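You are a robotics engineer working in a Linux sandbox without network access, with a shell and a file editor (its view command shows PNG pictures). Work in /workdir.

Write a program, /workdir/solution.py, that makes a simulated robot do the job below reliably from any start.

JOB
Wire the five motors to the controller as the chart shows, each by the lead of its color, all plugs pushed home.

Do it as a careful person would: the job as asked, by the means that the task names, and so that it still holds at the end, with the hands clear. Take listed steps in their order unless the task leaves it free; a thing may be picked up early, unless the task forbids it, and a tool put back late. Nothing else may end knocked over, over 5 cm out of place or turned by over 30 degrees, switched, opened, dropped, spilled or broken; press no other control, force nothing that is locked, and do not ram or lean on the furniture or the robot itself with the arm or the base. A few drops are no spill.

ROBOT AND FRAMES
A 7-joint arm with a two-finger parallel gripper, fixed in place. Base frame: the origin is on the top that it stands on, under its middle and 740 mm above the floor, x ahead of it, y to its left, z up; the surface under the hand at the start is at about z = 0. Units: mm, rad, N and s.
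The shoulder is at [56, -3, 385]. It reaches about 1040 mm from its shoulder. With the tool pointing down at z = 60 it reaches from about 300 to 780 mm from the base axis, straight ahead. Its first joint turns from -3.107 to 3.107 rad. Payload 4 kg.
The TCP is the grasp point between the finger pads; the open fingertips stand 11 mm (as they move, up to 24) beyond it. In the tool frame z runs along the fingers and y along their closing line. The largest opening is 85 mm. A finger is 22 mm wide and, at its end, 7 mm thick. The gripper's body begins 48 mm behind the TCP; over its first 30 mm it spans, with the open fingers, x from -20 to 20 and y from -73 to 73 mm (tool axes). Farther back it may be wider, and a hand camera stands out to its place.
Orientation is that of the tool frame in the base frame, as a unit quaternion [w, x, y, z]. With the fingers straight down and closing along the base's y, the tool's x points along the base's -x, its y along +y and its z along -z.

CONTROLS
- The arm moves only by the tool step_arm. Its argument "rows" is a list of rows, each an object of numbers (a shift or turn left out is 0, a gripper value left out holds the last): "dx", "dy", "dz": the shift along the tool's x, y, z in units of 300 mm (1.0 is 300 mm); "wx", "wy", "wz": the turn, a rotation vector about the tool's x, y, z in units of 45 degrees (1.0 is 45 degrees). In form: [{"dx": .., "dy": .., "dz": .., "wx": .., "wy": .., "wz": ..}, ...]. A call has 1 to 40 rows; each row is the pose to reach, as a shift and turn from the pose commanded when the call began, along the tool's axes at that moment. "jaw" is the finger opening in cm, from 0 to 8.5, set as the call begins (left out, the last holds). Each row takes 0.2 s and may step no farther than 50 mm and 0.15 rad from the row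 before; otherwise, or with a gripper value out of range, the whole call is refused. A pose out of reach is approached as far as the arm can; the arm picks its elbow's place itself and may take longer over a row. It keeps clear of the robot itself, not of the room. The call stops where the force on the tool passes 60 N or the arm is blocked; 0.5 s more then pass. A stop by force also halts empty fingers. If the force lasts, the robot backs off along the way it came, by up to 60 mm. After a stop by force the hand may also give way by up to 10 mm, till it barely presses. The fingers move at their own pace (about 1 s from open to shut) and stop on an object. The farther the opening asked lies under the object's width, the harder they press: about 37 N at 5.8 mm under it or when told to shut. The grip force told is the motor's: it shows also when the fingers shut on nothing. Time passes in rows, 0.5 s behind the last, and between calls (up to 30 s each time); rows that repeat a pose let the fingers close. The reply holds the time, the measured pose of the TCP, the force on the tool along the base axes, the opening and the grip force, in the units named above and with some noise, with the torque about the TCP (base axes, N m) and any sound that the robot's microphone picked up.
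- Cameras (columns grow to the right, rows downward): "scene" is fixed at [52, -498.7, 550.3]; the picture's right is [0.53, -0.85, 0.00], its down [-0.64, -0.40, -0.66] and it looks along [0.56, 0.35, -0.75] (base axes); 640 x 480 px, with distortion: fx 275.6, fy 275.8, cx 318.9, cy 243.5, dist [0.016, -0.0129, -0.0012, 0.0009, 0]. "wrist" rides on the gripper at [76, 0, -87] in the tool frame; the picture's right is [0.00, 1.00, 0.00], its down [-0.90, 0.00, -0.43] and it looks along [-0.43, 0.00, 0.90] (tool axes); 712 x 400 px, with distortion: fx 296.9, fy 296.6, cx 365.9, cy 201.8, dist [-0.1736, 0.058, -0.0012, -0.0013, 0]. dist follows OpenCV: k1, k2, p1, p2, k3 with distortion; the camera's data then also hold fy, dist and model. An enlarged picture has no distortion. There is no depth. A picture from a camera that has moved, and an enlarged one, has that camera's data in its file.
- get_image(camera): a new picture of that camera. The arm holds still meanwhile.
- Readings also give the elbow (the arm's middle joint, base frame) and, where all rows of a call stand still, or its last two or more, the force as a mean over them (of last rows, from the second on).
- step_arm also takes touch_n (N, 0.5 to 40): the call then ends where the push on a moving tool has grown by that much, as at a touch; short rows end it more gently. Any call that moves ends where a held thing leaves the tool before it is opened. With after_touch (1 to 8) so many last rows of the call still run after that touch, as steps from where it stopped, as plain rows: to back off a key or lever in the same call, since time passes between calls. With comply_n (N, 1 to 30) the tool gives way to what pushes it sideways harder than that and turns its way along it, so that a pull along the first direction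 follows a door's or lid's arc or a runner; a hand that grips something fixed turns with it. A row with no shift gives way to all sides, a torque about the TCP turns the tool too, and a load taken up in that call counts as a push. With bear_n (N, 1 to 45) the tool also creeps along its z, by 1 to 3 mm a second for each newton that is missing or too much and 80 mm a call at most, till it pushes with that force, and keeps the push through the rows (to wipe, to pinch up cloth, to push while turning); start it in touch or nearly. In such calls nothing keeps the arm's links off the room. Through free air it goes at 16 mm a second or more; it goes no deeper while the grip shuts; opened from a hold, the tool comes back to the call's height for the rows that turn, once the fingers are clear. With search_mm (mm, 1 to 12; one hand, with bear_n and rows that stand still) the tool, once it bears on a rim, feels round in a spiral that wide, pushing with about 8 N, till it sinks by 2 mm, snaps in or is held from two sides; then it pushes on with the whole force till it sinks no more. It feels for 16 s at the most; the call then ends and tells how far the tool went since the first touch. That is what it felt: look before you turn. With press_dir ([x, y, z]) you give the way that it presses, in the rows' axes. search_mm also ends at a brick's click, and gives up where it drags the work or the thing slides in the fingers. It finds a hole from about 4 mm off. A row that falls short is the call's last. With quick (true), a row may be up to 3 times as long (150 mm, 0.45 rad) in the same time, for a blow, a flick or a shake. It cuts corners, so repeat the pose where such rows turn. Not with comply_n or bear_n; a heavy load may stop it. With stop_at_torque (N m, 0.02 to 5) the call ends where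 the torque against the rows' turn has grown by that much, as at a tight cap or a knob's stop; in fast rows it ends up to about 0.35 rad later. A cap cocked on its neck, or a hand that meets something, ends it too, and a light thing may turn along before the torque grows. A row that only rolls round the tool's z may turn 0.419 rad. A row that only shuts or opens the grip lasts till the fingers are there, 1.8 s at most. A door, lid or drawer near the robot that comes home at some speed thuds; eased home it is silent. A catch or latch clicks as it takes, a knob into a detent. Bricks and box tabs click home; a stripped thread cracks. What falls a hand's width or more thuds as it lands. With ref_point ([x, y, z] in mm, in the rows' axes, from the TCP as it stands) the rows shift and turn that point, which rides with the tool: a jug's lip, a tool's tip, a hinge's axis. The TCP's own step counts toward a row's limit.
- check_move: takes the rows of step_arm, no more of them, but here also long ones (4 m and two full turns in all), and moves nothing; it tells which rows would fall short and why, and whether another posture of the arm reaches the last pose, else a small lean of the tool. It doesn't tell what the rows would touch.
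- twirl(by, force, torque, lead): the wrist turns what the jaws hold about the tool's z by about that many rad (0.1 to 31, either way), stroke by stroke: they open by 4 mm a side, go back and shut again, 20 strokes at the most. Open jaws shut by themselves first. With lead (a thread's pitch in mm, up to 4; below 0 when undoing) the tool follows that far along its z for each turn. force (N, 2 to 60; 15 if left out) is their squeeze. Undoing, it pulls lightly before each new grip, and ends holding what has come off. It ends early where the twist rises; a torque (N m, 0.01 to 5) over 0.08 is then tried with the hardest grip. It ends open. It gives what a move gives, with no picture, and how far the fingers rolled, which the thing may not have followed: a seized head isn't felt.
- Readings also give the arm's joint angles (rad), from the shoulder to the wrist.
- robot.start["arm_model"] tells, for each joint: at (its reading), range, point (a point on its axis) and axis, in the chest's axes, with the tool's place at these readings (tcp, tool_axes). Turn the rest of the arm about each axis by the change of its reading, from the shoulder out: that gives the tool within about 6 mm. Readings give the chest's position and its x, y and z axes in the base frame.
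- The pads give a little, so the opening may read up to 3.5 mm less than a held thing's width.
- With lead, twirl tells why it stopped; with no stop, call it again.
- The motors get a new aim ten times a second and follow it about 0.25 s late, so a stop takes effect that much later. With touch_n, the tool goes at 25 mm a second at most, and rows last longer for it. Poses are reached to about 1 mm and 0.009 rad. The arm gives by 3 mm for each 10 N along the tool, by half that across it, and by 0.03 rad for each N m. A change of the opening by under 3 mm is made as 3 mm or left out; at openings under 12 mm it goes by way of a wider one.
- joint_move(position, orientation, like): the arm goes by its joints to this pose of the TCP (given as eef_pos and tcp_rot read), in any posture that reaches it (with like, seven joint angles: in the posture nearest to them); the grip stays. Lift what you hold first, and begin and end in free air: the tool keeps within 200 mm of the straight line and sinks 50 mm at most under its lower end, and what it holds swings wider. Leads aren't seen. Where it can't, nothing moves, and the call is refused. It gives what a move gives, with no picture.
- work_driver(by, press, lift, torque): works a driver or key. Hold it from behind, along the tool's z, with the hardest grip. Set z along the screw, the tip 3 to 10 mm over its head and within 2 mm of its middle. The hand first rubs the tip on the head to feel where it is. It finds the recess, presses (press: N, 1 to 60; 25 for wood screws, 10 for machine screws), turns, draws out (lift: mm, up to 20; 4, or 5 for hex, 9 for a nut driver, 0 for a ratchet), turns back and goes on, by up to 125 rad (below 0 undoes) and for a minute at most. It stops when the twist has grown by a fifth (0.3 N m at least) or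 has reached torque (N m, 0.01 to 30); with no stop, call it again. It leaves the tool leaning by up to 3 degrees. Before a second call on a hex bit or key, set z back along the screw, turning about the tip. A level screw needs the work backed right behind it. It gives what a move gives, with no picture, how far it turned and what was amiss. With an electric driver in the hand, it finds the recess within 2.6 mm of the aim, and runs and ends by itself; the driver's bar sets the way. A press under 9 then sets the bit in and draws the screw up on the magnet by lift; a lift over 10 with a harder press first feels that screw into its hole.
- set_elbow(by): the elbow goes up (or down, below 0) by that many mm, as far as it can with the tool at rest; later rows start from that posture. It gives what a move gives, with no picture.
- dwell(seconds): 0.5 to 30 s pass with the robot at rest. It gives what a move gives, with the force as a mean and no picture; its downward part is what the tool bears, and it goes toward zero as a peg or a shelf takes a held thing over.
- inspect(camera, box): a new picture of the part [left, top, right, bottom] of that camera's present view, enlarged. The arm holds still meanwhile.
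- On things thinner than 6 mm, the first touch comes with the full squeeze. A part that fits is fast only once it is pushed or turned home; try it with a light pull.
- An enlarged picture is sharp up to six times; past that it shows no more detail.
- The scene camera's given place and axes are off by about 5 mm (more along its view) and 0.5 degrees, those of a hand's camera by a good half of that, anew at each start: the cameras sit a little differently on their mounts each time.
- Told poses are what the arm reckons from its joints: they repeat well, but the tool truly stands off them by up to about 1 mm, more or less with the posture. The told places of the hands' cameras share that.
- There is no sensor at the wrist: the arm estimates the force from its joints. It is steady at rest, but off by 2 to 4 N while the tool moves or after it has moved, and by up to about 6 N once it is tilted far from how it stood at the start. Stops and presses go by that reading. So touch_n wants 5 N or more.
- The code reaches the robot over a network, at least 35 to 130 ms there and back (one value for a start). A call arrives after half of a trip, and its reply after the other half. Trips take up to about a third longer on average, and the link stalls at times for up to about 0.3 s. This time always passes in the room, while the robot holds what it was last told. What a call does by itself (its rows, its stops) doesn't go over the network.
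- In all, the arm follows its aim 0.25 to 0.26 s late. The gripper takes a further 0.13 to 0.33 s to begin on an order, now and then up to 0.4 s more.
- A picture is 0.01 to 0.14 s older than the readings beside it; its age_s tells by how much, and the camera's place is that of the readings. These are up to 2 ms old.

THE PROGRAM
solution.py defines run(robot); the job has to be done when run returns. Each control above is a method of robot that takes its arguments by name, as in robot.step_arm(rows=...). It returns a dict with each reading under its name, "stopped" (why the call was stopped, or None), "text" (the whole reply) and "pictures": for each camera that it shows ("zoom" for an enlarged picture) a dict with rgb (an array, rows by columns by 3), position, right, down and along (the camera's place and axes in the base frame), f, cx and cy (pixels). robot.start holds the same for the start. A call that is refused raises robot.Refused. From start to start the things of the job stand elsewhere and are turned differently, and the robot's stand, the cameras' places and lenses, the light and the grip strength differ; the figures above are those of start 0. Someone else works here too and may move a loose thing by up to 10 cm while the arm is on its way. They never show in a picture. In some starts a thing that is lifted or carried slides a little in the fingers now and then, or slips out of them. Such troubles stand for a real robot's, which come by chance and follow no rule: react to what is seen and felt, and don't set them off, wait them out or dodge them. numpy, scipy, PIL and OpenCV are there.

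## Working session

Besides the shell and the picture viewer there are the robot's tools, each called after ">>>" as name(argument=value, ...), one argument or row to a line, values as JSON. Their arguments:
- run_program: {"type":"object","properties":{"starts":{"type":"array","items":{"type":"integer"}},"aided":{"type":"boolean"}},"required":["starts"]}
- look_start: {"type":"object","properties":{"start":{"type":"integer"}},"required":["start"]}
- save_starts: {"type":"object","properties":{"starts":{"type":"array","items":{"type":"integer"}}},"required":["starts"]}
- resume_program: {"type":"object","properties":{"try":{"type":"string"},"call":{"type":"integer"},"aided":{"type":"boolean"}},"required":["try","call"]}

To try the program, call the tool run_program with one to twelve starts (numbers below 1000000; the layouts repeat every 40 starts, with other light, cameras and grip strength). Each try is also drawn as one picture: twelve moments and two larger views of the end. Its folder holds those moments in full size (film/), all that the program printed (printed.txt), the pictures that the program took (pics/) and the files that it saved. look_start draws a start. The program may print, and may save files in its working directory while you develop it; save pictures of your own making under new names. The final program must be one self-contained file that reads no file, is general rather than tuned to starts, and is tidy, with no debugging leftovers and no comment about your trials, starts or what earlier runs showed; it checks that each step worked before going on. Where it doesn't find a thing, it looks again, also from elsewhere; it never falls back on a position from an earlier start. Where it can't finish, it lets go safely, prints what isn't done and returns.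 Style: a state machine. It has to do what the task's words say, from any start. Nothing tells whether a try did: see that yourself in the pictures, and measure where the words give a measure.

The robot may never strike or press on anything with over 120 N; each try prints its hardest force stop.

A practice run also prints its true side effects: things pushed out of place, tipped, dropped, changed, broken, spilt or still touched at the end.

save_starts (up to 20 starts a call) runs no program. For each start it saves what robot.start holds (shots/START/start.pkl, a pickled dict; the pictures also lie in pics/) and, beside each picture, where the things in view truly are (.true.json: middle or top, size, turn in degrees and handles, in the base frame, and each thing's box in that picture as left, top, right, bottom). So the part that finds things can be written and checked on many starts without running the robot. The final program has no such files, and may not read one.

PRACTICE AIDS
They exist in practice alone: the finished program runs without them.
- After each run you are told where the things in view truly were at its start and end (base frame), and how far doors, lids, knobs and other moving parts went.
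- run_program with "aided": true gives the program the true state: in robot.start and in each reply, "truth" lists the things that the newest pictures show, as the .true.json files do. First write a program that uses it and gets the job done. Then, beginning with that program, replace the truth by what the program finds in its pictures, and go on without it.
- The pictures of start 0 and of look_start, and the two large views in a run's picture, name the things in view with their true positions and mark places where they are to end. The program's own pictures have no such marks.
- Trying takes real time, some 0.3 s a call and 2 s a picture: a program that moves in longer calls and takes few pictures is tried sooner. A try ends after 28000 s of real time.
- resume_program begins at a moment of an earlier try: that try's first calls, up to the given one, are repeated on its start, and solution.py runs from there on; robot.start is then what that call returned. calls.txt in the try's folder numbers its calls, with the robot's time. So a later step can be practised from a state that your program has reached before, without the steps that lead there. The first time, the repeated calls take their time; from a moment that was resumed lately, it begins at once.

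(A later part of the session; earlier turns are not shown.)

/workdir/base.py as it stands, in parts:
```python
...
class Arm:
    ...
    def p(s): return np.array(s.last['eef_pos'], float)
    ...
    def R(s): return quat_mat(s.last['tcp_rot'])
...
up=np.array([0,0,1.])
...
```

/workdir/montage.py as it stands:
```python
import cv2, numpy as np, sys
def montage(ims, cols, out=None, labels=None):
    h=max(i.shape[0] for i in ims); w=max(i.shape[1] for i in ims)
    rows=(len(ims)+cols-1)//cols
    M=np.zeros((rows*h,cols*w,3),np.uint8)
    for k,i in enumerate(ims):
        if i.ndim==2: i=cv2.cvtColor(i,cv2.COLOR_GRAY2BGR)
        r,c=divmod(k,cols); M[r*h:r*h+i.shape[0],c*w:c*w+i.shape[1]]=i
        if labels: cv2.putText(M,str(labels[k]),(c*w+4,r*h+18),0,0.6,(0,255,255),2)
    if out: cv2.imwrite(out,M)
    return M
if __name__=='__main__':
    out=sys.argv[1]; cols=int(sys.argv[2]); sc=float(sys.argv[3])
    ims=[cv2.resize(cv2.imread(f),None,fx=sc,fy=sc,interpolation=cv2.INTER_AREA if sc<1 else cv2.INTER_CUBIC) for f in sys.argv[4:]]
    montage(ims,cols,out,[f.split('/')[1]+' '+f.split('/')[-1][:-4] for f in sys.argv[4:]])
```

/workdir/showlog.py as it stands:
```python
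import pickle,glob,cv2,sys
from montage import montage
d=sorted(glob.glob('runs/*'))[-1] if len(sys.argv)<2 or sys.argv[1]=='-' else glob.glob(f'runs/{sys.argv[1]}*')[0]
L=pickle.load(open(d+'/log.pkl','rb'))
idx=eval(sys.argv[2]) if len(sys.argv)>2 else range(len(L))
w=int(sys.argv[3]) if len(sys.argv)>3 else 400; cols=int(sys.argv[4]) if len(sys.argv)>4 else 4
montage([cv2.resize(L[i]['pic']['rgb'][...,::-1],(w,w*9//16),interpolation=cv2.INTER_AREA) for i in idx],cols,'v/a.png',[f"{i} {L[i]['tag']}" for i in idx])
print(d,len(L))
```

>>> run_program(
  starts=[0],
  aided=true,
)

```text
start 0: the program ran to its end; ended at 113 s after 84 calls; force stops 0; side effects: none; picture: runs/007_start0/film.png
truly, at the start (base frame, mm): red motor lead middle [297.0, -508.0, 3.0]; red plug middle [371.0, -451.0, 6.0], turned -71.0 degrees; red plug middle [391.0, -507.0, 6.0], turned -71.0 degrees; green motor lead middle [193.0, -339.0, 9.0]; green plug middle [201.0, -241.0, 6.0], turned -22.0 degrees; green plug middle [257.0, -263.0, 6.0], turned -22.0 degrees; blue motor lead middle [386.0, -654.0, 3.0]; blue plug middle [466.0, -606.0, 6.0], turned -77.0 degrees; blue plug middle [479.0, -664.0, 6.0], turned -77.0 degrees; yellow motor lead middle [44.0, -238.0, 3.0]; yellow plug middle [94.0, -159.0, 6.0], turned -51.0 degrees; yellow plug middle [132.0, -205.0, 6.0], turned -51.0 degrees; orange motor lead middle [165.0, -398.0, 3.0]; orange plug middle [239.0, -341.0, 6.0], turned -71.0 degrees; orange plug middle [259.0, -398.0, 6.0], turned -71.0 degrees; wiring chart middle [536.0, -257.0, 133.0], turned -52.0 degrees
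truly, at the end (base frame, mm): red motor lead middle [220.0, -392.0, 8.0]; red plug middle [273.0, -286.0, 8.0], turned -48.0 degrees; red plug middle [332.0, -443.0, 6.0], turned -102.0 degrees; green motor lead middle [193.0, -339.0, 8.0]; green plug middle [201.0, -241.0, 6.0], turned -22.0 degrees; green plug middle [257.0, -263.0, 6.0], turned -23.0 degrees; blue motor lead middle [386.0, -654.0, 3.0]; blue plug middle [466.0, -606.0, 6.0], turned -77.0 degrees; blue plug middle [479.0, -664.0, 6.0], turned -77.0 degrees; yellow motor lead middle [44.0, -238.0, 3.0]; yellow plug middle [94.0, -159.0, 6.0], turned -51.0 degrees; yellow plug middle [132.0, -205.0, 6.0], turned -51.0 degrees; orange motor lead middle [165.0, -398.0, 3.0]; orange plug middle [239.0, -341.0, 6.0], turned -71.0 degrees; orange plug middle [259.0, -398.0, 6.0], turned -71.0 degrees; wiring chart middle [536.0, -257.0, 133.0], turned -52.0 degrees
, 0.04] 0.0 29.7  
 66.6 [241.4, -308.5, 101.1] F [-0.5, 0.8, -0.7] T [-0.08, -0.06, -0.16] 0.0 29.9  
 68.8 [367.6, -452.7, 79.8] F [-2.3, 0.9, -1.1] T [0.07, -0.35, 0.02] 0.0 29.4  
 70.2 [367.4, -454.9, 35.9] F [-1.7, 2.1, 7.7] T [0.06, -0.11, -0.08] 0.0 26.4  
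{'name': 'red plug', 'centre': [368.0, -469.0, 9.0], 'size': [18.0, 12.0, 41.0], 'yaw': -94.0, 'tilt': 82, 'foot_top_z': [-1.0, 19.0]}
boot 0.4 80.7 [346.3, -461.7, 37.7] F [-6.6, 17.5, 45.4] T [0.94, 0.12, 0.04] 13.9 3.5  
 83.3 [347.3, -458.0, 36.1] F [-4.3, 21.5, 43.0] T [0.67, 0.08, -0.17] 1.2 36.3  
 85.1 [340.5, -467.6, 58.2] F [-0.4, -0.2, 0.0] T [0.26, -0.16, -0.05] 0.9 36.4  
 87.8 [226.8, -323.6, 100.0] F [-0.2, -0.9, 0.1] T [0.29, -0.2, 0.13] 0.9 36.8  
 89.6 [249.6, -299.9, 54.5] F [-1.4, -1.3, 0.6] T [0.43, -0.32, 0.05] 0.9 37.2  
[{'name': 'red plug', 'centre': [266.0, -287.0, 21.0], 'size': [18.0, 12.0, 41.0], 'yaw': -38.0, 'tilt': 72, 'foot_top_z': [8.0, 34.0]}, {'name': 'red plug', 'centre': [331.0, -445.0, 6.0], 'size': [18.0, 12.0, 41.0], 'yaw': -96.0, 'tilt': 90, 'foot_top_z': [0.0, 12.0]}] [ 274.37630044 -282.19896867   34.2       ]
-4.2 91.1 [250.5, -298.0, 54.2] F [-1.9, -1.6, -0.1] T [0.44, -0.49, 0.0] 0.9 36.7  
-2.1 92.6 [252.3, -296.7, 54.0] F [-2.2, -1.5, 0.0] T [0.45, -0.43, -0.12] 0.9 36.7  
-0.6 93.8 [252.9, -295.2, 53.9] F [-1.9, -1.6, 0.4] T [0.49, -0.23, -0.08] 0.9 36.2  
1.6 95.0 [254.9, -294.1, 54.0] F [-2.4, -1.7, 0.4] T [0.52, -0.26, -0.01] 0.9 36.9  
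3.3 96.3 [256.3, -293.1, 53.9] F [-2.3, -1.5, 0.2] T [0.5, -0.31, 0.0] 0.9 36.5  
5.4 97.7 [257.4, -291.3, 53.7] F [-2.5, -2.0, 0.5] T [0.47, -0.32, -0.06] 0.9 37.1  
6.1 98.9 [258.5, -291.3, 54.0] F [-3.7, -3.1, 1.0] T [0.34, -0.35, -0.08] 0.9 36.7  
6.9 100.1 [259.1, -290.8, 54.8] F [-4.8, -4.0, 1.3] T [0.29, -0.35, -0.04] 0.9 37.1  
11.3 101.3 [261.7, -287.2, 54.7] F [-1.8, -1.2, 0.3] T [0.27, -0.35, 0.02] 0.9 36.9  
12.6 102.7 [263.2, -286.8, 55.0] F [-4.0, -1.9, 1.1] T [0.04, -0.52, -0.01] 0.9 36.1  
13.6 104.0 [263.9, -286.2, 55.4] F [-5.0, -2.8, 2.2] T [-0.05, -0.48, 0.05] 0.9 36.6  
15.2 105.2 [264.8, -284.8, 56.1] F [-5.7, -4.1, 3.1] T [-0.01, -0.47, 0.02] 0.9 36.1  
16.0 106.5 [266.0, -284.8, 55.9] F [-6.7, -4.7, 4.0] T [-0.07, -0.45, 0.08] 0.9 37.1  
17.5 107.9 [267.3, -284.1, 56.9] F [-7.3, -5.8, 5.5] T [-0.06, -0.38, 0.03] 0.9 36.5  
 111.4 [266.9, -284.4, 57.8] F [-1.2, -0.5, -0.5] T [0.22, -0.3, -0.17] 20.1 0.0  
 113.0 [261.8, -287.5, 114.9] F [-1.4, -0.5, -1.1] T [0.32, -0.43, -0.01] 20.1 0.1
```

```bash
cd /workdir; python3 showlog.py; cut -c1-170 runs/007_start0/printed.txt | head -34
```

```text
runs/007_start0 15
{'name': 'red plug', 'centre': [371.0, -451.0, 6.0], 'size': [18.0, 12.0, 41.0], 'yaw': -71.0, 'tilt': 90, 'foot_top_z': [0.0, 12.0]}
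side 1.5 8.1 [367.2, -446.3, 28.2] F [-2.0, 0.6, 0.1] T [0.16, -0.47, 0.11] 26.4 0.1  
 10.4 [367.2, -446.3, 28.3] F [-1.7, 0.8, 0.5] T [0.18, -0.47, 0.06] 19.2 36.9  
 12.4 [366.9, -446.6, 79.7] F [-2.0, 0.0, -1.5] T [0.23, -0.35, 0.1] 19.2 36.9  
 15.0 [240.8, -307.6, 101.6] F [-1.1, -0.6, -0.9] T [0.28, -0.25, -0.02] 19.2 37.1  
 16.9 [263.9, -284.3, 57.1] F [-2.0, 0.2, 1.3] T [0.13, -0.24, -0.13] 19.2 37.0  
 18.4 [239.8, -308.3, 102.3] F [-1.6, 0.5, -0.2] T [0.13, -0.38, 0.07] 19.2 36.7  
 20.7 [369.3, -445.4, 79.2] F [-1.7, 0.8, 0.0] T [0.17, -0.38, 0.05] 19.2 36.3  
 22.2 [367.1, -448.0, 32.8] F [-2.4, 0.5, 7.3] T [0.23, -0.23, -0.09] 18.9 36.4  
{'name': 'red plug', 'centre': [371.0, -456.0, 11.0], 'size': [18.0, 12.0, 41.0], 'yaw': -81.0, 'tilt': 83, 'foot_top_z': [1.0, 21.0]}
side 2.5 32.4 [367.8, -450.3, 34.8] F [-1.6, 0.4, 0.6] T [0.2, -0.29, 0.09] 25.7 0.1  
 34.9 [367.8, -450.2, 34.8] F [-1.5, 0.4, 0.7] T [0.19, -0.29, 0.09] 18.0 36.8  
 36.9 [368.3, -451.0, 84.8] F [-2.1, -0.1, -1.7] T [0.14, -0.35, -0.05] 18.0 36.5  
 39.5 [240.1, -307.8, 103.9] F [-0.6, -1.3, -0.2] T [0.41, -0.32, 0.19] 18.0 36.7  
 41.4 [263.6, -284.1, 57.8] F [-1.5, -0.4, 1.5] T [0.33, -0.34, 0.01] 18.0 36.9  
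 43.1 [240.5, -308.1, 103.1] F [-1.3, 0.7, 0.1] T [0.18, -0.36, -0.16] 18.0 36.7  
 45.5 [367.6, -450.3, 84.5] F [-1.8, 0.5, -1.9] T [-0.07, -0.36, -0.09] 18.0 37.4  
 46.9 [367.8, -451.0, 35.7] F [-2.1, -0.1, 0.3] T [0.34, -0.57, -0.02] 18.0 37.0  
{'name': 'red plug', 'centre': [370.0, -458.0, 9.0], 'size': [18.0, 12.0, 41.0], 'yaw': -86.0, 'tilt': 79, 'foot_top_z': [-1.0, 19.0]}
side 0.4 56.3 [367.8, -452.7, 30.8] F [-0.5, -0.1, 0.3] T [0.27, -0.25, -0.02] 24.8 0.1  
 59.0 [367.7, -452.6, 31.2] F [-0.6, 0.1, 0.8] T [0.27, -0.25, -0.01] 19.2 36.9  
 60.5 [366.8, -451.9, 80.5] F [-0.3, -0.1, -1.8] T [0.28, -0.18, 0.16] 0.0 29.2 stopped in row 5: the held thing left th 
 63.1 [240.4, -308.2, 101.0] F [-2.7, -0.5, 0.4] T [0.43, -0.38, 0.04] 0.0 30.0  
 65.0 [263.9, -284.5, 56.3] F [-2.5, -0.2, 0.2] T [0.31, -0.52, 0.04] 0.0 29.7  
 66.6 [241.4, -308.5, 101.1] F [-0.5, 0.8, -0.7] T [-0.08, -0.06, -0.16] 0.0 29.9  
 68.8 [367.6, -452.7, 79.8] F [-2.3, 0.9, -1.1] T [0.07, -0.35, 0.02] 0.0 29.4  
 70.2 [367.4, -454.9, 35.9] F [-1.7, 2.1, 7.7] T [0.06, -0.11, -0.08] 0.0 26.4  
{'name': 'red plug', 'centre': [368.0, -469.0, 9.0], 'size': [18.0, 12.0, 41.0], 'yaw': -94.0, 'tilt': 82, 'foot_top_z': [-1.0, 19.0]}
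boot 0.4 80.7 [346.3, -461.7, 37.7] F [-6.6, 17.5, 45.4] T [0.94, 0.12, 0.04] 13.9 3.5  
 83.3 [347.3, -458.0, 36.1] F [-4.3, 21.5, 43.0] T [0.67, 0.08, -0.17] 1.2 36.3  
 85.1 [340.5, -467.6, 58.2] F [-0.4, -0.2, 0.0] T [0.26, -0.16, -0.05] 0.9 36.4  
 87.8 [226.8, -323.6, 100.0] F [-0.2, -0.9, 0.1] T [0.29, -0.2, 0.13] 0.9 36.8  
 89.6 [249.6, -299.9, 54.5] F [-1.4, -1.3, 0.6] T [0.43, -0.32, 0.05] 0.9 37.2  
[{'name': 'red plug', 'centre': [266.0, -287.0, 21.0], 'size': [18.0, 12.0, 41.0], 'yaw': -38.0, 'tilt': 72, 'foot_top_z': [8.0, 34.0]}, {'name': 'red plug', 'centre': [3
```

View /workdir/v/a.png

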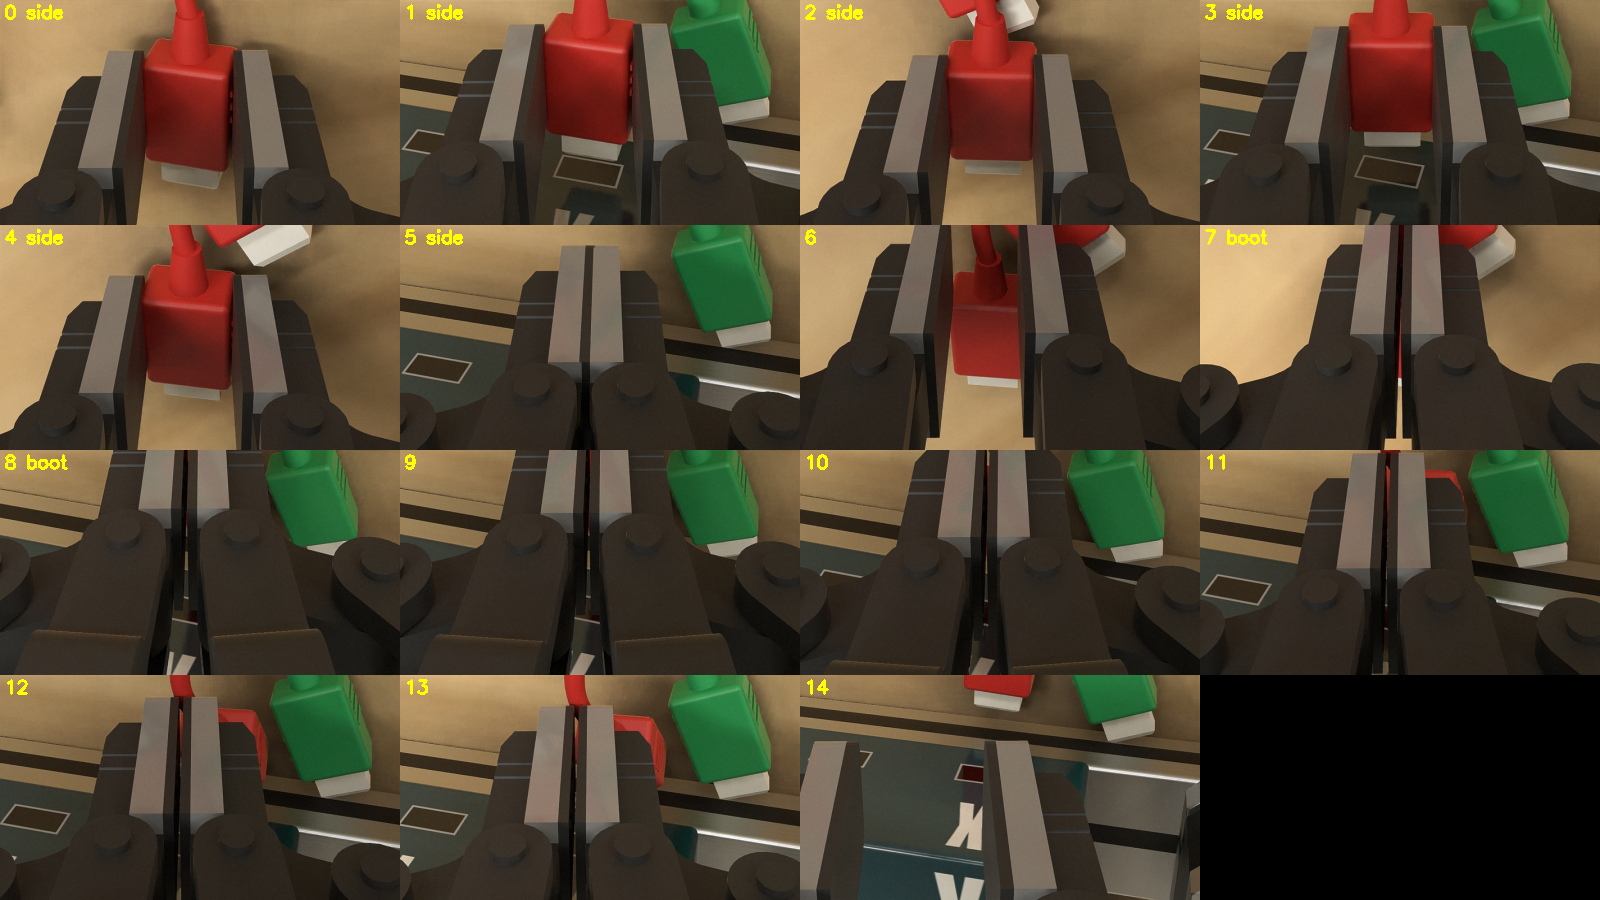

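```bash
cd /workdir; mkdir -p src; cat > src/a_geom.py <<'E'
import itertools

import cv2
import numpy as np
from scipy.optimize import least_squares, linear_sum_assignment
from scipy.spatial.transform import Rotation

UP = np.array([0.0, 0.0, 1.0])


# ---------------------------------------------------------------- geometry

def turn(vector):
    return Rotation.from_rotvec(np.array(vector, float)).as_matrix()


def turn_vector(matrix):
    return Rotation.from_matrix(matrix).as_rotvec()


def unit(vector):
    return vector / np.maximum(np.linalg.norm(vector, axis=-1, keepdims=True), 1e-9)


def level(heading):
    return np.array([np.cos(heading), np.sin(heading), 0.0])


def heading_of(vector):
    return np.arctan2(vector[1], vector[0])


def wrap(angle):
    return (angle + np.pi) % (2 * np.pi) - np.pi


def grid(*axes):
    return np.array(list(itertools.product(*axes)), float)


class Pose:
    """A frame: its origin p and its axes, the columns of R."""

    def __init__(self, p, R):
        self.p, self.R = np.array(p, float), np.array(R, float)

    def __matmul__(self, other):
        return Pose(self.p + self.R @ other.p, self.R @ other.R)

    def inverse(self):
        return Pose(-self.R.T @ self.p, self.R.T)

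    def out(self, points):
        return np.asarray(points, float) @ self.R.T + self.p

    def into(self, points):
        return (np.asarray(points, float) - self.p) @ self.R

    def shifted(self, by):
        return Pose(self.p + by, self.R)


def hand_axes(heading, lean=0.0, roll=0.0):
    """Tool axes with the fingers down and the camera looking toward heading.

    lean tips the fingers toward heading, roll tips them to its left."""
    ahead = level(heading)
    left = np.cross(UP, ahead)
    return turn(ahead * roll) @ turn(-left * lean) @ np.column_stack([-ahead, left, -UP])


# ---------------------------------------------------------------- pictures

class View:
    """A picture with its camera; error is the mount's shift and turn in camera axes."""

    def __init__(self, picture, error=np.zeros(6)):
        self.rgb = picture["rgb"]
        axes = Rotation.from_matrix(np.column_stack([picture[k] for k in ("right", "down", "along")]))
        self.told = Pose(picture["position"], axes.as_matrix())
        self.focal = np.array([picture["f"], picture.get("fy", picture["f"])])
        self.centre = np.array([picture["cx"], picture["cy"]])
        self.dist = np.array(picture.get("dist", np.zeros(5)), float)
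        self.size = np.array(self.rgb.shape[1::-1])
        self.maps = {}
        self.correct(error)

    def correct(self, error):
        self.pose = self.told @ Pose(error[:3], turn(error[3:]))

    def project(self, points):
        local = self.pose.into(points)
        depth = np.maximum(local[..., 2], 1.0)
        x, y = local[..., 0] / depth, local[..., 1] / depth
        k1, k2, p1, p2, k3 = self.dist
        r2 = np.minimum(x * x + y * y, 4.0)
        k = 1 + r2 * (k1 + r2 * (k2 + r2 * k3))
        bent = np.stack([x * k + 2 * p1 * x * y + p2 * (r2 + 2 * x * x),
                         y * k + 2 * p2 * x * y + p1 * (r2 + 2 * y * y)], -1)
        return bent * self.focal + self.centre

    def rays(self, pixels):
        bent = (np.asarray(pixels, float).reshape(-1, 1, 2) - self.centre) / self.focal
        flat = cv2.undistortPointsIter(bent, np.eye(3), self.dist, None, None, (3, 40, 1e-9))[:, 0]
        return unit(np.c_[flat, np.ones(len(flat))] @ self.pose.R.T)

    def at_height(self, pixels, z):
        rays = self.rays(pixels)
        return self.pose.p + rays * (z - self.pose.p[2]) / np.minimum(rays[:, 2:], -1e-3)

    def scale(self, points):
        """Pixels per mm at these points."""
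        return self.focal[0] / np.maximum(self.pose.into(points)[..., 2], 1.0)

    def inside(self, pixels, margin=2):
        return ((pixels >= margin) & (pixels < self.size - margin)).all(-1)


def sample(image, pixels):
    """Values of an image at an array of (column, row) places."""
    flat = np.clip(pixels, -9, 9999).astype(np.float32).reshape(-1, 2)
    padded = np.resize(flat, (-(-len(flat) // 1024), 1024, 2))
    values = cv2.remap(image, padded[..., 0], padded[..., 1], cv2.INTER_LINEAR)
    return values.reshape((-1,) + image.shape[2:])[:len(flat)].reshape(pixels.shape[:-1] + image.shape[2:])


def ramp(value, low, high):
    return np.clip((value - low) / (high - low), 0, 1).astype(np.float32)
E
cat > t_dims.py <<'E'
exec(open('src/a_geom.py').read())
import pickle
from montage import montage
L=pickle.load(open('runs/004_start0/log.pkl','rb'))[32:36]
err=np.array([3.07,2.49,.88,-.0006,.001,0])
V=[View(l['pic'],err) for l in L]
def parts(d):
    la,wb,hc,rho,wn,hn,ln,ch,chl,r0,r1,lb=d
    body=grid([-la+rho,la-rho],[-wb+rho,wb-rho],[-hc+rho,hc-rho])
    nose=np.r_[grid([la,la+ln-chl],[-wn,wn],[-hn,hn]),grid([la+ln],[-wn+ch,wn-ch],[-hn+ch,hn-ch])]
    t=np.arange(24)*np.pi/12
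    boot=np.r_[np.c_[-la+0*t,r0*np.cos(t),r0*np.sin(t)],np.c_[-la-lb+0*t,r1*np.cos(t),r1*np.sin(t)]]
    return [(body,rho),(nose,0),(boot,0)]
def sd(view,pose,part,q):
    W=pose.out(part[0]); px=view.project(W); s=view.scale(W)
    n=np.stack([np.cos(np.arange(720)*np.pi/360),np.sin(np.arange(720)*np.pi/360)],1)
    h=cv2.convexHull(px.astype(np.float32),returnPoints=False)[:,0]
    e=unit(px[np.roll(h,-1)]-px[h]); n=np.r_[n[::6],np.c_[e[:,1],-e[:,0]]]
    sup=(px@n.T+(s*part[1])[:,None]).max(0)
    return (q@n.T-sup).max(1)/s.mean()
def bound(v,mask):
    c=max(cv2.findContours(mask.astype(np.uint8),cv2.RETR_EXTERNAL,cv2.CHAIN_APPROX_NONE)[0],key=cv2.contourArea)[:,0].astype(float)
    t=unit(np.roll(c,-4,0)-np.roll(c,4,0)); n=np.c_[t[:,1],-t[:,0]]
    o=np.arange(-4,4.01,.25); pr=sample(cv2.GaussianBlur(v.rgb.astype(np.float32),(0,0),.8),c[:,None]+o[:,None]*n[:,None])
    g=np.linalg.norm(pr[:,4:]-pr[:,:-4],axis=2); g=np.maximum(g-.6*g.max(1,keepdims=True),0)
    return (c+n*((g*o[2:-2]).sum(1)/(g.sum(1)+1e-9))[:,None])[::3]
Q=[]
for v in V:
    f=np.log(v.rgb.astype(np.float32)+8); hsv=cv2.cvtColor(v.rgb,cv2.COLOR_RGB2HSV)
    red=(f[...,0]-f[...,1]>.6); wh=cv2.morphologyEx(((hsv[...,1]<68)&(hsv[...,2]>100)).astype(np.uint8),cv2.MORPH_OPEN,np.ones((3,3)))
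    Q.append((bound(v,red),bound(v,wh)))
def res(x):
    r=[]
    for k,(v,(qr,qw)) in enumerate(zip(V,Q)):
        pose=Pose(x[:3]+x[16+3*k:19+3*k],turn(UP*x[3])); P=parts(x[4:16])
        a=np.minimum(sd(v,pose,P[0],qr),sd(v,pose,P[2],qr)); b=sd(v,pose,P[1],qw); b2=sd(v,pose,P[0],qw)
        r+=[a,np.where(abs(b)<abs(b2),b,b2)]
    return np.r_[np.concatenate(r),x[16:]*1.0]
x=np.r_[391,-507,6,np.radians(19),12,9,6,1.2,6.3,2.7,8,1.3,1.5,3.6,2.7,9,np.zeros(12)]
for fs in [1,.3,.1]: x=least_squares(res,x,loss='cauchy',f_scale=fs).x
print(x[:4].round(2),dict(zip('la,wb,hc,rho,wn,hn,ln,ch,chl,r0,r1,lb'.split(','),x[4:16].round(2))),x[16:].round(2),np.median(abs(res(x))))
E
python3 t_dims.py
```

```text
[ 3.6160e+02 -5.3562e+02  1.3736e+02  3.1000e-01] {'la': np.float64(0.02), 'wb': np.float64(-0.0), 'hc': np.float64(-1.81), 'rho': np.float64(-2.52), 'wn': np.float64(-3.62), 'hn': np.float64(2.08), 'ln': np.float64(0.07), 'ch': np.float64(0.42), 'chl': np.float64(0.04), 'r0': np.float64(0.02), 'r1': np.float64(-0.08), 'lb': np.float64(9.17)} [-6.4390e+01  0.0000e+00 -3.0000e-02 -5.6190e+01  7.6150e+01  5.0000e-02
  0.0000e+00  1.2350e+02 -7.0000e-01  3.4380e+01  1.1344e+02  4.1900e+01] 0.005308688350639782
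```

```bash
cd /workdir; sed -i 's|/s.mean()|/12|; s|x=least_squares(res,x,loss=.cauchy.,f_scale=fs).x|x=least_squares(res,x,loss="cauchy",f_scale=fs,x_scale=np.r_[1,1,1,.03,np.ones(24)*.3]).x|' t_dims.py; python3 t_dims.py | sed 's/np.float64//g'
```

```text
[ 3.9120e+02 -5.0661e+02  6.2500e+00  3.3000e-01] {'la': (11.89), 'wb': (8.92), 'hc': (6.13), 'rho': (1.5), 'wn': (6.25), 'hn': (2.6), 'ln': (8.2), 'ch': (1.22), 'chl': (1.5), 'r0': (3.99), 'r1': (0.0), 'lb': (31.5)} [-0.05 -0.02  0.17  0.04  0.03 -0.07 -0.02  0.15  0.08  0.04 -0.14 -0.57] 0.030649304259015984
```

```bash
cd /workdir; cat > src/b_colour.py <<'E'


# ---------------------------------------------------------------- colours

WOOD = np.array([203.0, 168.0, 122.0])
# hue range in degrees, and the saturation from which a pixel counts
LEAD_COLOURS = {"red": (-10, 14, 0.50), "orange": (15, 32, 0.62), "yellow": (39, 64, 0.58),
                "green": (105, 165, 0.33), "blue": (208, 240, 0.38)}


def colour_maps(view, gains):
    """Fill in how much each pixel looks like each lead, the controller, wood and white plastic."""
    smooth = cv2.GaussianBlur(view.rgb.astype(np.float32), (0, 0), 0.7)
    balanced = smooth * gains.astype(np.float32) + 2
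    hue, sat, value = cv2.split(cv2.cvtColor(balanced, cv2.COLOR_RGB2HSV))
    hue = np.where(hue > 300, hue - 360, hue)
    lit = ramp(value, 22, 45)
    for name, (low, high, least) in LEAD_COLOURS.items():
        view.maps[name] = (ramp(hue, low - 2, low + 2) * ramp(hue, high + 2, high - 2)
                           * ramp(sat, least - 0.06, least + 0.06) * lit)
    r, g, b = cv2.split(np.log(balanced + 4))
    view.maps["teal"] = ramp((g + b) / 2 - r, 0.05, 0.2) * (np.abs(b - g - 0.06) < 0.22) * (value > 24)
    view.maps["wood"] = ramp(sat, 0.2, 0.3) * (np.abs(hue - 34) < 20) * ramp(value, 75, 115)
    view.maps["pale"] = ramp(sat, 0.38, 0.28) * ramp(value, 90, 165)
    view.maps["white"] = ramp(sat, 0.33, 0.2) * ramp(value, 60, 110)
    view.maps["smooth"] = smooth
    return view


def white_balance(view, points):
    """Channel gains that give the bare bench at these points its usual tint."""
    pixels = view.project(points)
    colours = sample(view.rgb, pixels[view.inside(pixels)]).astype(float)
    colours = colours[(colours.max(1) < 250) & (colours.min(1) > 50)]
    if len(colours) < 20:
        return np.ones(3)
    gains = np.median(WOOD / colours * (colours[:, 1:2] / WOOD[1]), axis=0)
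    return np.clip(gains, 0.8, 1.25)
E
cat > src/c_rig.py <<'E'


# ---------------------------------------------------------------- the rig
# Rig frame: x along the rail, y from the controller's face backward, z up from the bench.

SOCKET_HEIGHT = 34.0
SOCKET_HALF = np.array([6.85, 3.2])
SOCKETS = np.array([[x, 0.0, SOCKET_HEIGHT] for x in (-76, -38, 0, 38, 76)]
                   + [[x, -11.0, SOCKET_HEIGHT] for x in (-210, -145, 145, 210, 275)])
CONTROLLER_TOP = 67.0
MOTORS_X = SOCKETS[5:, 0]
BENCH_PATCH = grid(np.linspace(-220, 280, 40), np.linspace(-140, -40, 8), [0])
# what is expected where: (colour map, weight, points)
RIG_LOOKS = [
    ("teal", 2.0, np.r_[grid(np.linspace(-92, 92, 9), [30, 52, 74], [CONTROLLER_TOP]),
                        grid([-93, -57, -19, 19, 57, 93], [5, 15], [CONTROLLER_TOP])]),
    ("teal", -1.0, np.r_[grid([-106, 106], [10, 40, 70], [CONTROLLER_TOP]),
                         grid(np.linspace(-92, 92, 6), [88], [CONTROLLER_TOP])]),
    ("pale", 0.4, grid(SOCKETS[:5, 0], [13], [CONTROLLER_TOP])),
    ("pale", 1.0, np.r_[grid(MOTORS_X, [-6], [46]), grid(np.r_[MOTORS_X - 8, MOTORS_X + 8], [-11], [42])]),
    ("pale", -0.5, grid(np.r_[MOTORS_X - 19, MOTORS_X + 19], [-8], [40])),
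    ("wood", -0.7, grid(np.r_[MOTORS_X - 13, MOTORS_X + 13], [10, 32], [60])),
    ("teal", -0.7, grid(np.r_[MOTORS_X - 13, MOTORS_X + 13], [10, 32], [60])),
    ("wood", 1.0, grid(np.linspace(-230, 290, 14), [-45, -70], [0]))]


def flat_pose(x, y, yaw, z=0.0):
    return Pose([x, y, z], turn(UP * yaw))


def placed(places, points):
    """The points of a flat-lying model at each of many (x, y, yaw)."""
    cos, sin = np.cos(places[:, 2:]), np.sin(places[:, 2:])
    x = places[:, :1] + cos * points[:, 0] - sin * points[:, 1]
    y = places[:, 1:2] + sin * points[:, 0] + cos * points[:, 1]
    return np.stack([x, y, np.broadcast_to(points[:, 2], x.shape)], -1)


def match(view, looks, places):
    return sum(weight * sample(view.maps[name], view.project(placed(places, points))).mean(1)
               for name, weight, points in looks)


def climb(view, looks, place, steps):
    """Improve a match by searching ever finer grids of (mm, rad) steps."""
    offsets = grid(*[range(-3, 4)] * 3)
    for shift, angle in steps:
        places = place + offsets * [shift, shift, angle]
        scores = match(view, looks, places)
        place = places[scores.argmax()]
    return scores.max(), place


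def find_rig(view):
    """Likely places of the rig as (score, pose), best first."""
    solid = cv2.blur(view.maps["teal"], (5, 5)) > 0.6
    pixels = np.argwhere(solid)[:, ::-1]
    if len(pixels) < 10:
        return []
    spots = view.at_height(pixels[::max(1, len(pixels) // 2000)], CONTROLLER_TOP)[:, :2]
    cells = np.unique(np.round(spots[np.linalg.norm(spots, axis=1) < 950] / 14), axis=0) * 14
    if not len(cells):
        return []
    yaws = np.radians(np.arange(0, 360, 6))
    places = np.array([[x + 40 * np.sin(a), y - 40 * np.cos(a), a]
                       for x, y in cells[::len(cells) // 600 + 1] for a in yaws])
    scores = match(view, RIG_LOOKS, places)
    found = []
    for _ in range(8):
        start = places[scores.argmax()]
        near = (np.linalg.norm(places[:, :2] - start[:2], axis=1) < 35) & (abs(wrap(places[:, 2] - start[2])) < 0.3)
        scores[near] = -9
        score, place = climb(view, RIG_LOOKS, start, [(4, 0.02), (1.5, 0.007)])
        found.append((score, flat_pose(*place)))
    return sorted(found, key=lambda item: -item[0])


def find_socket(view, rig, socket, reach):
    """Pixel of the middle of a socket's dark mouth, looked for within reach mm, or None."""
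    fine = 10
    half_w, half_h = np.round(SOCKET_HALF * fine).astype(int)
    pad = int(reach * fine) + 8
    xs, zs = np.meshgrid(np.arange(-half_w - pad, half_w + pad + 1), np.arange(-half_h - pad, half_h + pad + 1))
    pixels = view.project(rig.out(socket + np.stack([xs, 0 * xs, zs], -1) / fine))
    grey = cv2.GaussianBlur(sample(view.rgb.astype(np.float32).mean(2), pixels), (0, 0), 1.3)
    seen = cv2.erode(view.inside(pixels).astype(np.uint8), np.ones((9, 9)))

    def sides(image, slack):
        across = cv2.blur(cv2.Sobel(image, -1, 1, 0) * seen, (1, 2 * half_h - 11)) / 8
        upward = cv2.blur(cv2.Sobel(image, -1, 0, 1) * seen, (2 * half_w - 11, 1)) / 8
        return [np.roll(cv2.dilate(sign * slope, np.ones((slack, slack))), -sign * half, axis)
                for slope, half, axis in ((across, half_w, 1), (upward, half_h, 0)) for sign in (-1, 1)]

    score = np.min(sides(np.log(grey + 10), 7), axis=0)[half_h + 8:-half_h - 8, half_w + 8:-half_w - 8]
    score = cv2.GaussianBlur(score, (0, 0), 1.5)
    if score.max() < 0.035:
        return None
    row, col = np.add(np.unravel_index(score.argmax(), score.shape), (half_h + 8, half_w + 8))
    left, right, bottom, top = sides(grey, 1)
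    steps = np.arange(-6, 7)
    shifts = []
    for profile in (left[row, col + steps], right[row, col + steps], bottom[row + steps, col], top[row + steps, col]):
        peak = np.maximum(profile - 0.6 * profile.max(), 0) + 1e-9
        shifts.append(peak @ steps / peak.sum())
    offset = [xs[row, col] + np.mean(shifts[:2]), 0, zs[row, col] + np.mean(shifts[2:])]
    return view.project(rig.out(socket + np.array(offset) / fine))


def calibrate(views, rig):
    """Fit the rig's pose and the camera's mount error to the sockets in these views.

    Returns the rig, the error and how many sightings agree with them."""
    state = np.r_[rig.p[:2], heading_of(rig.R[:, 0]), 0.0, np.zeros(6)]

    def apply(state):
        for view in views:
            view.correct(state[4:])
        return flat_pose(*state[:4])

    def misfit(state):
        rig = apply(state)
        misses = [(view.project(rig.out(socket)) - pixel) / scale for view, socket, pixel, scale in sightings]
        return np.r_[np.ravel(misses), state[3] / 4, state[4:7] / 25, state[7:] / 0.035]

    for reach, slack in ((11, 1.0), (3, 0.3)):
        rig = apply(state)
        sightings = [(view, socket, find_socket(view, rig, socket, reach), view.scale(rig.out(socket)))
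                     for view in views for socket in SOCKETS if view.inside(view.project(rig.out(socket)), 20)]
        sightings = [item for item in sightings if item[2] is not None]
        if len(sightings) < 6:
            return rig, np.zeros(6), 0
        for loss in ("soft_l1", "cauchy"):
            state = least_squares(misfit, state, loss=loss, f_scale=slack,
                                  x_scale=[1, 1, 0.005, 1, 1, 1, 1, 0.005, 0.005, 0.005]).x
    misses = np.linalg.norm(misfit(state)[:-7].reshape(-1, 2), axis=1)
    return apply(state), state[4:], int((misses < 0.6).sum())
E
cat > src/e_arm.py <<'E'


# ---------------------------------------------------------------- the arm

WRIST_TO_TCP = 309.5
SHORTEST_REACH, LONGEST_REACH = 252.0, 728.0


class Arm:
    """Moves the tool and takes pictures."""

    def __init__(self, robot):
        self.robot = robot
        self.reading = robot.start
        self.shoulder = np.add(robot.start["chest position"], robot.start["arm_model"]["point"][0]) * [1, 1, 0]
        self.shoulder[2] = robot.start["chest position"][2] + robot.start["arm_model"]["point"][1][2]
        self.camera_error = np.zeros(6)
        self.gains = np.ones(3)
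        self.wide = View(robot.start["pictures"]["wrist"])
        self.mount = self.pose.inverse() @ self.wide.told

    @property
    def pose(self):
        w, x, y, z = self.reading["tcp_rot"]
        return Pose(self.reading["eef_pos"], Rotation.from_quat([x, y, z, w]).as_matrix())

    @property
    def force(self):
        return np.array(self.reading["ft_force"])

    @property
    def opening(self):
        return self.reading["grip_width"]

    def reach(self, pose):
        return np.linalg.norm(pose.p - WRIST_TO_TCP * pose.R[:, 2] - self.shoulder)

    def can_reach(self, pose, margin=0.0):
        return SHORTEST_REACH + margin <= self.reach(pose) <= LONGEST_REACH - margin

    def split(self, pose):
        """The tool's heading, and the tilt that is left when that is taken out."""
        axis = np.cross(-UP, pose.R[:, 2])
        tilt = unit(axis) * np.arctan2(np.linalg.norm(axis), -pose.R[2, 2])
        return heading_of(-(turn(-tilt) @ pose.R)[:, 0]), tilt

    def bearing(self, pose):
        return heading_of(pose.p - WRIST_TO_TCP * pose.R[:, 2] - self.shoulder)

    def twist(self, pose):
        """About the last joint's angle in this pose, with the elbow up."""
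        return wrap(self.split(pose)[0] - self.bearing(pose) - np.pi)

    def path(self, poses, pace):
        """Small steps through the poses, turning the way that the last joint allows."""
        here = self.pose
        twist = self.reading["joint angles"][6]
        twist += wrap(self.twist(here) - twist)
        steps = []
        for goal in poses:
            (heading, tilt), (goal_heading, goal_tilt) = self.split(here), self.split(goal)
            swing = wrap(goal_heading - heading)
            change = swing - wrap(self.bearing(goal) - self.bearing(here))
            if abs(twist + change) > np.pi and abs(twist + change) > abs(twist) + 0.05:
                extra = -2 * np.pi * np.sign(twist + change)
                swing, change = swing + extra, change + extra
            twist += change
            angle = abs(swing) + np.linalg.norm(goal_tilt - tilt)
            count = int(np.ceil(max(np.linalg.norm(goal.p - here.p) / pace, angle / min(0.14, pace / 180), 1e-3)))
            for part in np.arange(1, count + 1) / count:
                steps.append(Pose(here.p + part * (goal.p - here.p),
                                  turn(tilt + part * (goal_tilt - tilt)) @ hand_axes(heading + part * swing)))
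            here = goal
        return steps

    def run_rows(self, steps, base, **options):
        rows = []
        for step in steps:
            local = base.inverse() @ step
            values = np.r_[local.p / 300, turn_vector(local.R) / (np.pi / 4)]
            rows.append(dict(zip(("dx", "dy", "dz", "wx", "wy", "wz"), map(float, values))))
        self.reading = self.robot.step_arm(rows=rows, **options)
        return self.reading["stopped"] is None

    def move(self, *poses, pace=40.0, rest=0, **options):
        """Go through the poses at pace mm a row; False if the arm was stopped."""
        steps = self.path(poses, pace)
        steps += steps[-1:] * rest
        base = self.pose
        while steps:
            count = 1
            while count < min(len(steps), 40) and np.linalg.norm(turn_vector(base.R.T @ steps[count].R)) < 2.9:
                count += 1
            if not self.run_rows(steps[:count], base, **options):
                return False
            base, steps = steps[count - 1], steps[count:]
        return True

    def grip(self, opening):
        self.reading = self.robot.step_arm(rows=[{}], jaw=opening / 10)

    def camera_view(self, pose):
        """The hand camera's view as it would be with the tool in this pose."""
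        self.wide.told = pose @ self.mount
        self.wide.correct(self.camera_error)
        return self.wide

    def look(self, target=None, zoom=1.0):
        """A picture from the hand, enlarged around a point if one is given."""
        if target is None:
            picture = self.robot.get_image(camera="wrist")["pictures"]["wrist"]
        else:
            wide = self.camera_view(self.pose)
            half = wide.size / 2 / zoom
            middle = np.clip(wide.project(target), half, wide.size - half)
            box = [int(v) for v in np.r_[middle - half, middle + half]]
            picture = self.robot.inspect(camera="wrist", box=box)["pictures"]["zoom"]
        return colour_maps(View(picture, self.camera_error), self.gains)
E
cat > t_rig.py <<'E'
for f in ['a_geom','b_colour','c_rig']: exec(open(f'src/{f}.py').read())
import pickle,time
R=pickle.load(open('rigs.pkl','rb'))
for s in range(40):
    d=pickle.load(open(f'shots/{s}/start.pkl','rb')); out=[]
    for c in ['scene','wrist']:
        t=time.time(); v=colour_maps(View(d['pictures'][c]),np.ones(3)); F=find_rig(v)
        if not F: out.append('none'); continue
        sc,p=F[0]; other=[a for a,q in F if np.linalg.norm(q.p-p.p)>40 or abs(wrap(heading_of(q.R[:,0])-heading_of(p.R[:,0])))>.3]
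        out.append('%.2f (%.2f) d=%3.0f %4.0f'%(sc,max(other+[0]),np.linalg.norm(p.p[:2]-R[s][:2]),np.degrees(wrap(heading_of(p.R[:,0])-R[s][2]))))
    print(s,*out,end=' | ' if s%2==0 else '\n')
print(time.time()-t)
L=pickle.load(open('runs/004_start0/log.pkl','rb'))
t=time.time();rig,e,n=calibrate([View(L[i]['pic']) for i in [12,13,14,15]],flat_pose(346,-324,np.radians(-44)));print(rig.p,np.degrees(heading_of(rig.R[:,0])),e.round(4),n,time.time()-t)
E
python3 t_rig.py
```

```text
0 3.65 (2.24) d=  0   -1 3.94 (2.39) d=  7    1 | 1 3.81 (2.55) d=  3    2 3.69 (2.70) d=  9    2
2 2.10 (1.93) d= 93    9 2.53 (2.21) d=406  125 | 3 4.20 (2.77) d=  2   -0 3.37 (2.56) d= 18    5
4 3.48 (2.49) d=  3   -2 4.00 (2.40) d= 13   -1 | 5 3.50 (2.44) d=  2    1 3.88 (2.35) d=  2    2
6 3.48 (2.24) d=  1   -0 3.39 (2.41) d=  9   -2 | 7 4.06 (2.43) d=  2   -1 3.46 (2.65) d=  7   -0
8 3.54 (2.51) d=  1    0 3.37 (2.35) d= 15   -1 | 9 3.29 (2.10) d=  1    0 3.77 (2.69) d=  1    1
10 3.68 (2.29) d=  1   -1 1.50 (1.35) d= 63    1 | 11 3.73 (2.29) d=  3    2 2.29 (2.10) d= 29   -6
12 4.11 (2.70) d=  2    2 2.55 (2.13) d= 73  178 | 13 3.95 (2.33) d=  2   -0 1.59 (1.36) d= 84   -0
14 4.22 (2.48) d=  2   -2 1.64 (1.51) d=156  -84 | 15 3.19 (2.28) d=  3   -1 2.24 (2.20) d= 27  -12
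16 3.15 (2.22) d=  1   -0 3.29 (2.32) d= 14    2 | 17 3.57 (2.38) d=  2    1 2.70 (1.94) d=  7    0
18 3.90 (2.46) d=  3    1 2.41 (2.16) d= 22    1 | 19 3.85 (2.28) d=  4   -2 2.00 (1.79) d= 13   -1
20 4.12 (2.35) d=  3   -0 3.42 (2.73) d= 11   -2 | 21 3.72 (2.54) d=  1   -0 3.28 (2.28) d=  8    2
22 4.01 (2.28) d=  1    0 3.20 (2.23) d=  3   -1 | 23 4.06 (2.40) d=  2   -1 3.86 (2.46) d= 15   -0
24 3.76 (2.22) d=  1    0 2.78 (2.12) d=  8    1 | 25 3.97 (2.37) d=  1    1 3.03 (2.36) d=  7    0
26 3.73 (2.69) d=  4   -3 3.65 (2.24) d=  9   -3 | 27 4.05 (2.74) d=  0    2 2.54 (2.52) d= 83  179
28 3.82 (2.44) d=  2   -1 3.48 (2.89) d=  1    1 | 29 3.79 (2.34) d=  0    2 2.72 (2.38) d=  8   -2
30 3.80 (2.28) d=  3    2 3.73 (2.34) d=  0    1 | 31 3.54 (2.22) d=  1    0 3.84 (2.67) d=  4    3
32 3.16 (2.25) d=  1    0 4.13 (2.40) d=  8    0 | 33 3.25 (2.16) d=  1    0 1.96 (1.85) d= 69    3
34 3.28 (2.44) d=  3    2 2.92 (2.06) d=  7   -1 | 35 3.47 (2.27) d=  3   -1 2.83 (2.43) d= 17   -2
36 3.51 (2.34) d=  1   -1 3.83 (2.53) d= 13    0 | 37 3.32 (2.50) d=  1    0 3.26 (2.46) d=  5    1
38 3.93 (2.48) d=  0   -1 3.60 (2.53) d= 15   -1 | 39 1.53 (1.50) d= 78   -8 3.06 (2.35) d= 11    3
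0.2451784610748291
[ 3.42874128e+02 -3.21546079e+02 -5.76663161e-03] -45.11602462931088 [ 3.2575e+00  2.0314e+00  1.0410e+00 -1.8000e-03  0.0000e+00  3.6000e-03] 14 0.6131703853607178
```

```bash
cd /workdir; cat > dev_common.py <<'E'


import pickle
LOG=[]
class Rec:
    """dev only: records pictures with the truth"""
    def __init__(s,robot): s.r=robot; s.start=robot.start; s.Refused=robot.Refused; s.tag=''; s.arm=None; s.truth=robot.start.get('truth')
    def __getattr__(s,n):
        f=getattr(s.r,n)
        def g(**kw):
            r=f(**kw)
            if n in('inspect','get_image'):
                s.truth=r.get('truth')
                for k,p in r['pictures'].items():
                    q=dict(p); q['rgb']=cv2.imencode('.png',p['rgb'])[1]
                    LOG.append(dict(tag=s.tag,cam=kw['camera'],pic=q,truth=r.get('truth'),err=s.arm.camera_error.copy(),gains=s.arm.gains.copy(),tool=(s.arm.pose.p,s.arm.pose.R),jaw=s.arm.opening))
            return r
        return g
def show(r, tag=''):
    extra=[l[:50] for l in r['text'].split('\n') if not l.startswith(('time_s','eef_pos','tcp_rot','ft_force','torque','grip_w','grasp_f','joint','elbow','chest','mean force','stopped'))]
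    print(tag, r['time_s'], r['eef_pos'], 'F',r['ft_force'], r['grip_width'], r['grasp_force'], (r['stopped'] or '')[:60], extra or '')
def true_plugs(robot,name=None):
    return [(t['name'].split()[0],flat_pose(*t['centre'][:2],np.radians(t['yaw']+90),t['centre'][2]),t) for t in robot.truth if t['name'].endswith('plug') and (name is None or t['name'].startswith(name))]
def setup(robot):
    robot=Rec(robot); arm=Arm(robot); robot.arm=arm
    F=find_rig(colour_maps(View(robot.start['pictures']['scene']),np.ones(3)))+find_rig(colour_maps(View(robot.start['pictures']['wrist']),np.ones(3)))
    sc,rig=max(F,key=lambda f:f[0])
    def at(p,dh=0,lean=0): return Pose(rig.out(p),hand_axes(heading_of(rig.R[:,1])+dh,lean))
    here=arm.pose; top=max(here.p[2],340)
    arm.move(Pose([*here.p[:2],top],here.R),at([30,-70,top]),at([30,-40,250]))
    robot.tag='rig'; v=arm.look(); sc2,rig=find_rig(v)[0]; print('rig',sc,sc2)
    arm.gains=white_balance(v,rig.out(BENCH_PATCH)); print('gains',arm.gains.round(2))
    views=[]; robot.tag='cal'
    for dh,dist,z in [(0,110,150),(-.6,75,75),(0,60,60),(.6,75,75)]:
        arm.move(at([dist*np.sin(dh),-dist*np.cos(dh),z],dh),rest=2); views.append(arm.look(rig.out(SOCKETS[2]),2.5))
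    rig,arm.camera_error,n=calibrate(views,rig); print('cal',rig.p.round(2),np.degrees(heading_of(rig.R[:,0])).round(2),arm.camera_error.round(4),n)
    return robot,arm,rig
E
cat > x1.py <<'E'
def run(robot):
    robot,arm,rig=setup(robot)
    try: exp(robot,arm,rig)
    finally: pickle.dump(dict(log=LOG,rig=(rig.p,rig.R)),open('log.pkl','wb'))
def exp(robot,arm,rig):
    h=heading_of(rig.R[:,1])
    def at(p,dh=0,lean=0): return Pose(rig.out(p),hand_axes(h+dh,lean))
    robot.tag='survey'
    for x in [-130,30,190]:
        arm.move(at([x,-100,210]),rest=1); arm.look()
    robot.get_image(camera='scene'); P=true_plugs(robot); leads={t['name'].split()[0]:t for t in robot.truth if 'lead' in t['name']}
    robot.tag='plug'; good=[]
    for name,pose,t in P:
        hp=heading_of(pose.R[:,0]); G=Pose(pose.p+80*UP-10*pose.R[:,0],hand_axes(hp))
        if not arm.can_reach(G,20): continue
        arm.move(Pose([*arm.pose.p[:2],120],arm.pose.R),G.shifted(35*UP),G,rest=1); robot.tag='plug '+name; arm.look(pose.p,3)
        free=min(np.linalg.norm(np.array(l['centre'])-pose.p) for n,l in leads.items() if n!=name)
        if rig.into(pose.p)[1]<-50 and 330<arm.reach(G)<680: good.append((free,name,pose))
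    free,name,pose=max(good,key=lambda g:g[0]); print('test',name,free)
    for lift in [0.3,1.3,2.3,None]:
        hp=heading_of(pose.R[:,0])
        arm.move(Pose([*arm.pose.p[:2],110],arm.pose.R),Pose(pose.p+100*UP,hand_axes(hp))); robot.tag='re'; arm.look()
        pose=min(true_plugs(robot,name),key=lambda q:np.linalg.norm(q[1].p-pose.p))[1]; hp=heading_of(pose.R[:,0])
        th=np.radians(-13) if lift else 0
        R=hand_axes(hp,0,th); Q=pose.p-2*pose.R[:,0]
        G=Pose(Q-R[:,2]*((27.3+lift if lift else 25.7)-pose.p[2])/-R[2,2],R)
        arm.move(G.shifted(-25*R[:,2]),jaw=2.6,rest=3); arm.move(G.shifted(2*UP),pace=12,rest=1)
        arm.move(G.shifted(-6*UP),pace=2,touch_n=5); zt=arm.pose.p[2]
        arm.move(G.shifted(3*UP),rest=2)
        G.p[2]=zt+(lift or 1.5); arm.move(G,rest=2); z=arm.pose.p[2]
        arm.grip(0); w=[arm.opening]; robot.tag='held'; arm.look(pose.p,5); G=arm.pose
        arm.move(G.shifted(40*UP),pace=12); w.append(arm.opening); off=G.inverse()@pose
        if lift is None: break
        for k in range(3):
            arm.move(Pose(G.p+40*UP+20*pose.R[:,1],hand_axes(hp+.4,0,th)),Pose(G.p+40*UP-20*pose.R[:,1],hand_axes(hp-.4,0,th)),G.shifted(40*UP),pace=[10,20,35][k]); w.append(arm.opening)
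        arm.look((arm.pose@off).p,5)
        print('lift',lift,'touch %.1f z %.1f'%(zt,z),w)
        arm.move(G.shifted(1*UP),pace=12,touch_n=6); arm.grip(27); arm.move(arm.pose.shifted(-40*arm.pose.R[:,2]))
    S=SOCKETS[np.argmin(abs(SOCKETS[:5,0]-rig.into(pose.p)[0]))]
    off=Pose([-2,0,z-6 if False else G.p[2]-6],off.R); off.p[0]=-2
    T=Pose(rig.out(S+[0,-22,off.p[2]]),hand_axes(h)); v=rig.R[:,1]
    arm.move(arm.pose.shifted(30*UP),T.shifted(-30*v+40*UP),T.shifted(-25*v),pace=20,rest=1); robot.tag='front'; arm.look(rig.out(S)-35*v,4.5)
    arm.move(T.shifted(-5*v),pace=8,rest=1); arm.move(T.shifted(-5*v),rest=1); arm.look(rig.out(S)-15*v,4.5)
    f0=arm.force; tr=[]
    for k in range(26):
        arm.reading=robot.step_arm(rows=[dict(dx=-1.25/300),dict(dx=-2.5/300)]); f=-(arm.force-f0)@v
        tr.append('%.1f:%.0f%s'%((arm.pose.p-T.p)@v,f,'*' if 'snap' in arm.reading['text'] else ''))
        if f>48 or arm.reading['stopped']: break
    print('push',*tr); robot.tag='in'; arm.look(rig.out(S)-10*v,4.5); tr=[]
    for k in range(30):
        arm.reading=robot.step_arm(rows=[dict(dx=1.25/300),dict(dx=2.5/300)]); f=-(arm.force-f0)@v
        tr.append('%.1f:%.0f%s'%((arm.pose.p-T.p)@v,f,'*' if 'heard' in arm.reading['text'] else ''))
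        if (arm.pose.p-T.p)@v<-2 or arm.reading['stopped']: break
    print('pull',*tr); robot.tag='out'; arm.look(rig.out(S)-15*v,4.5)
E
cat src/a_geom.py src/b_colour.py src/c_rig.py src/e_arm.py dev_common.py x1.py > solution.py
```

```text
(no output)
```

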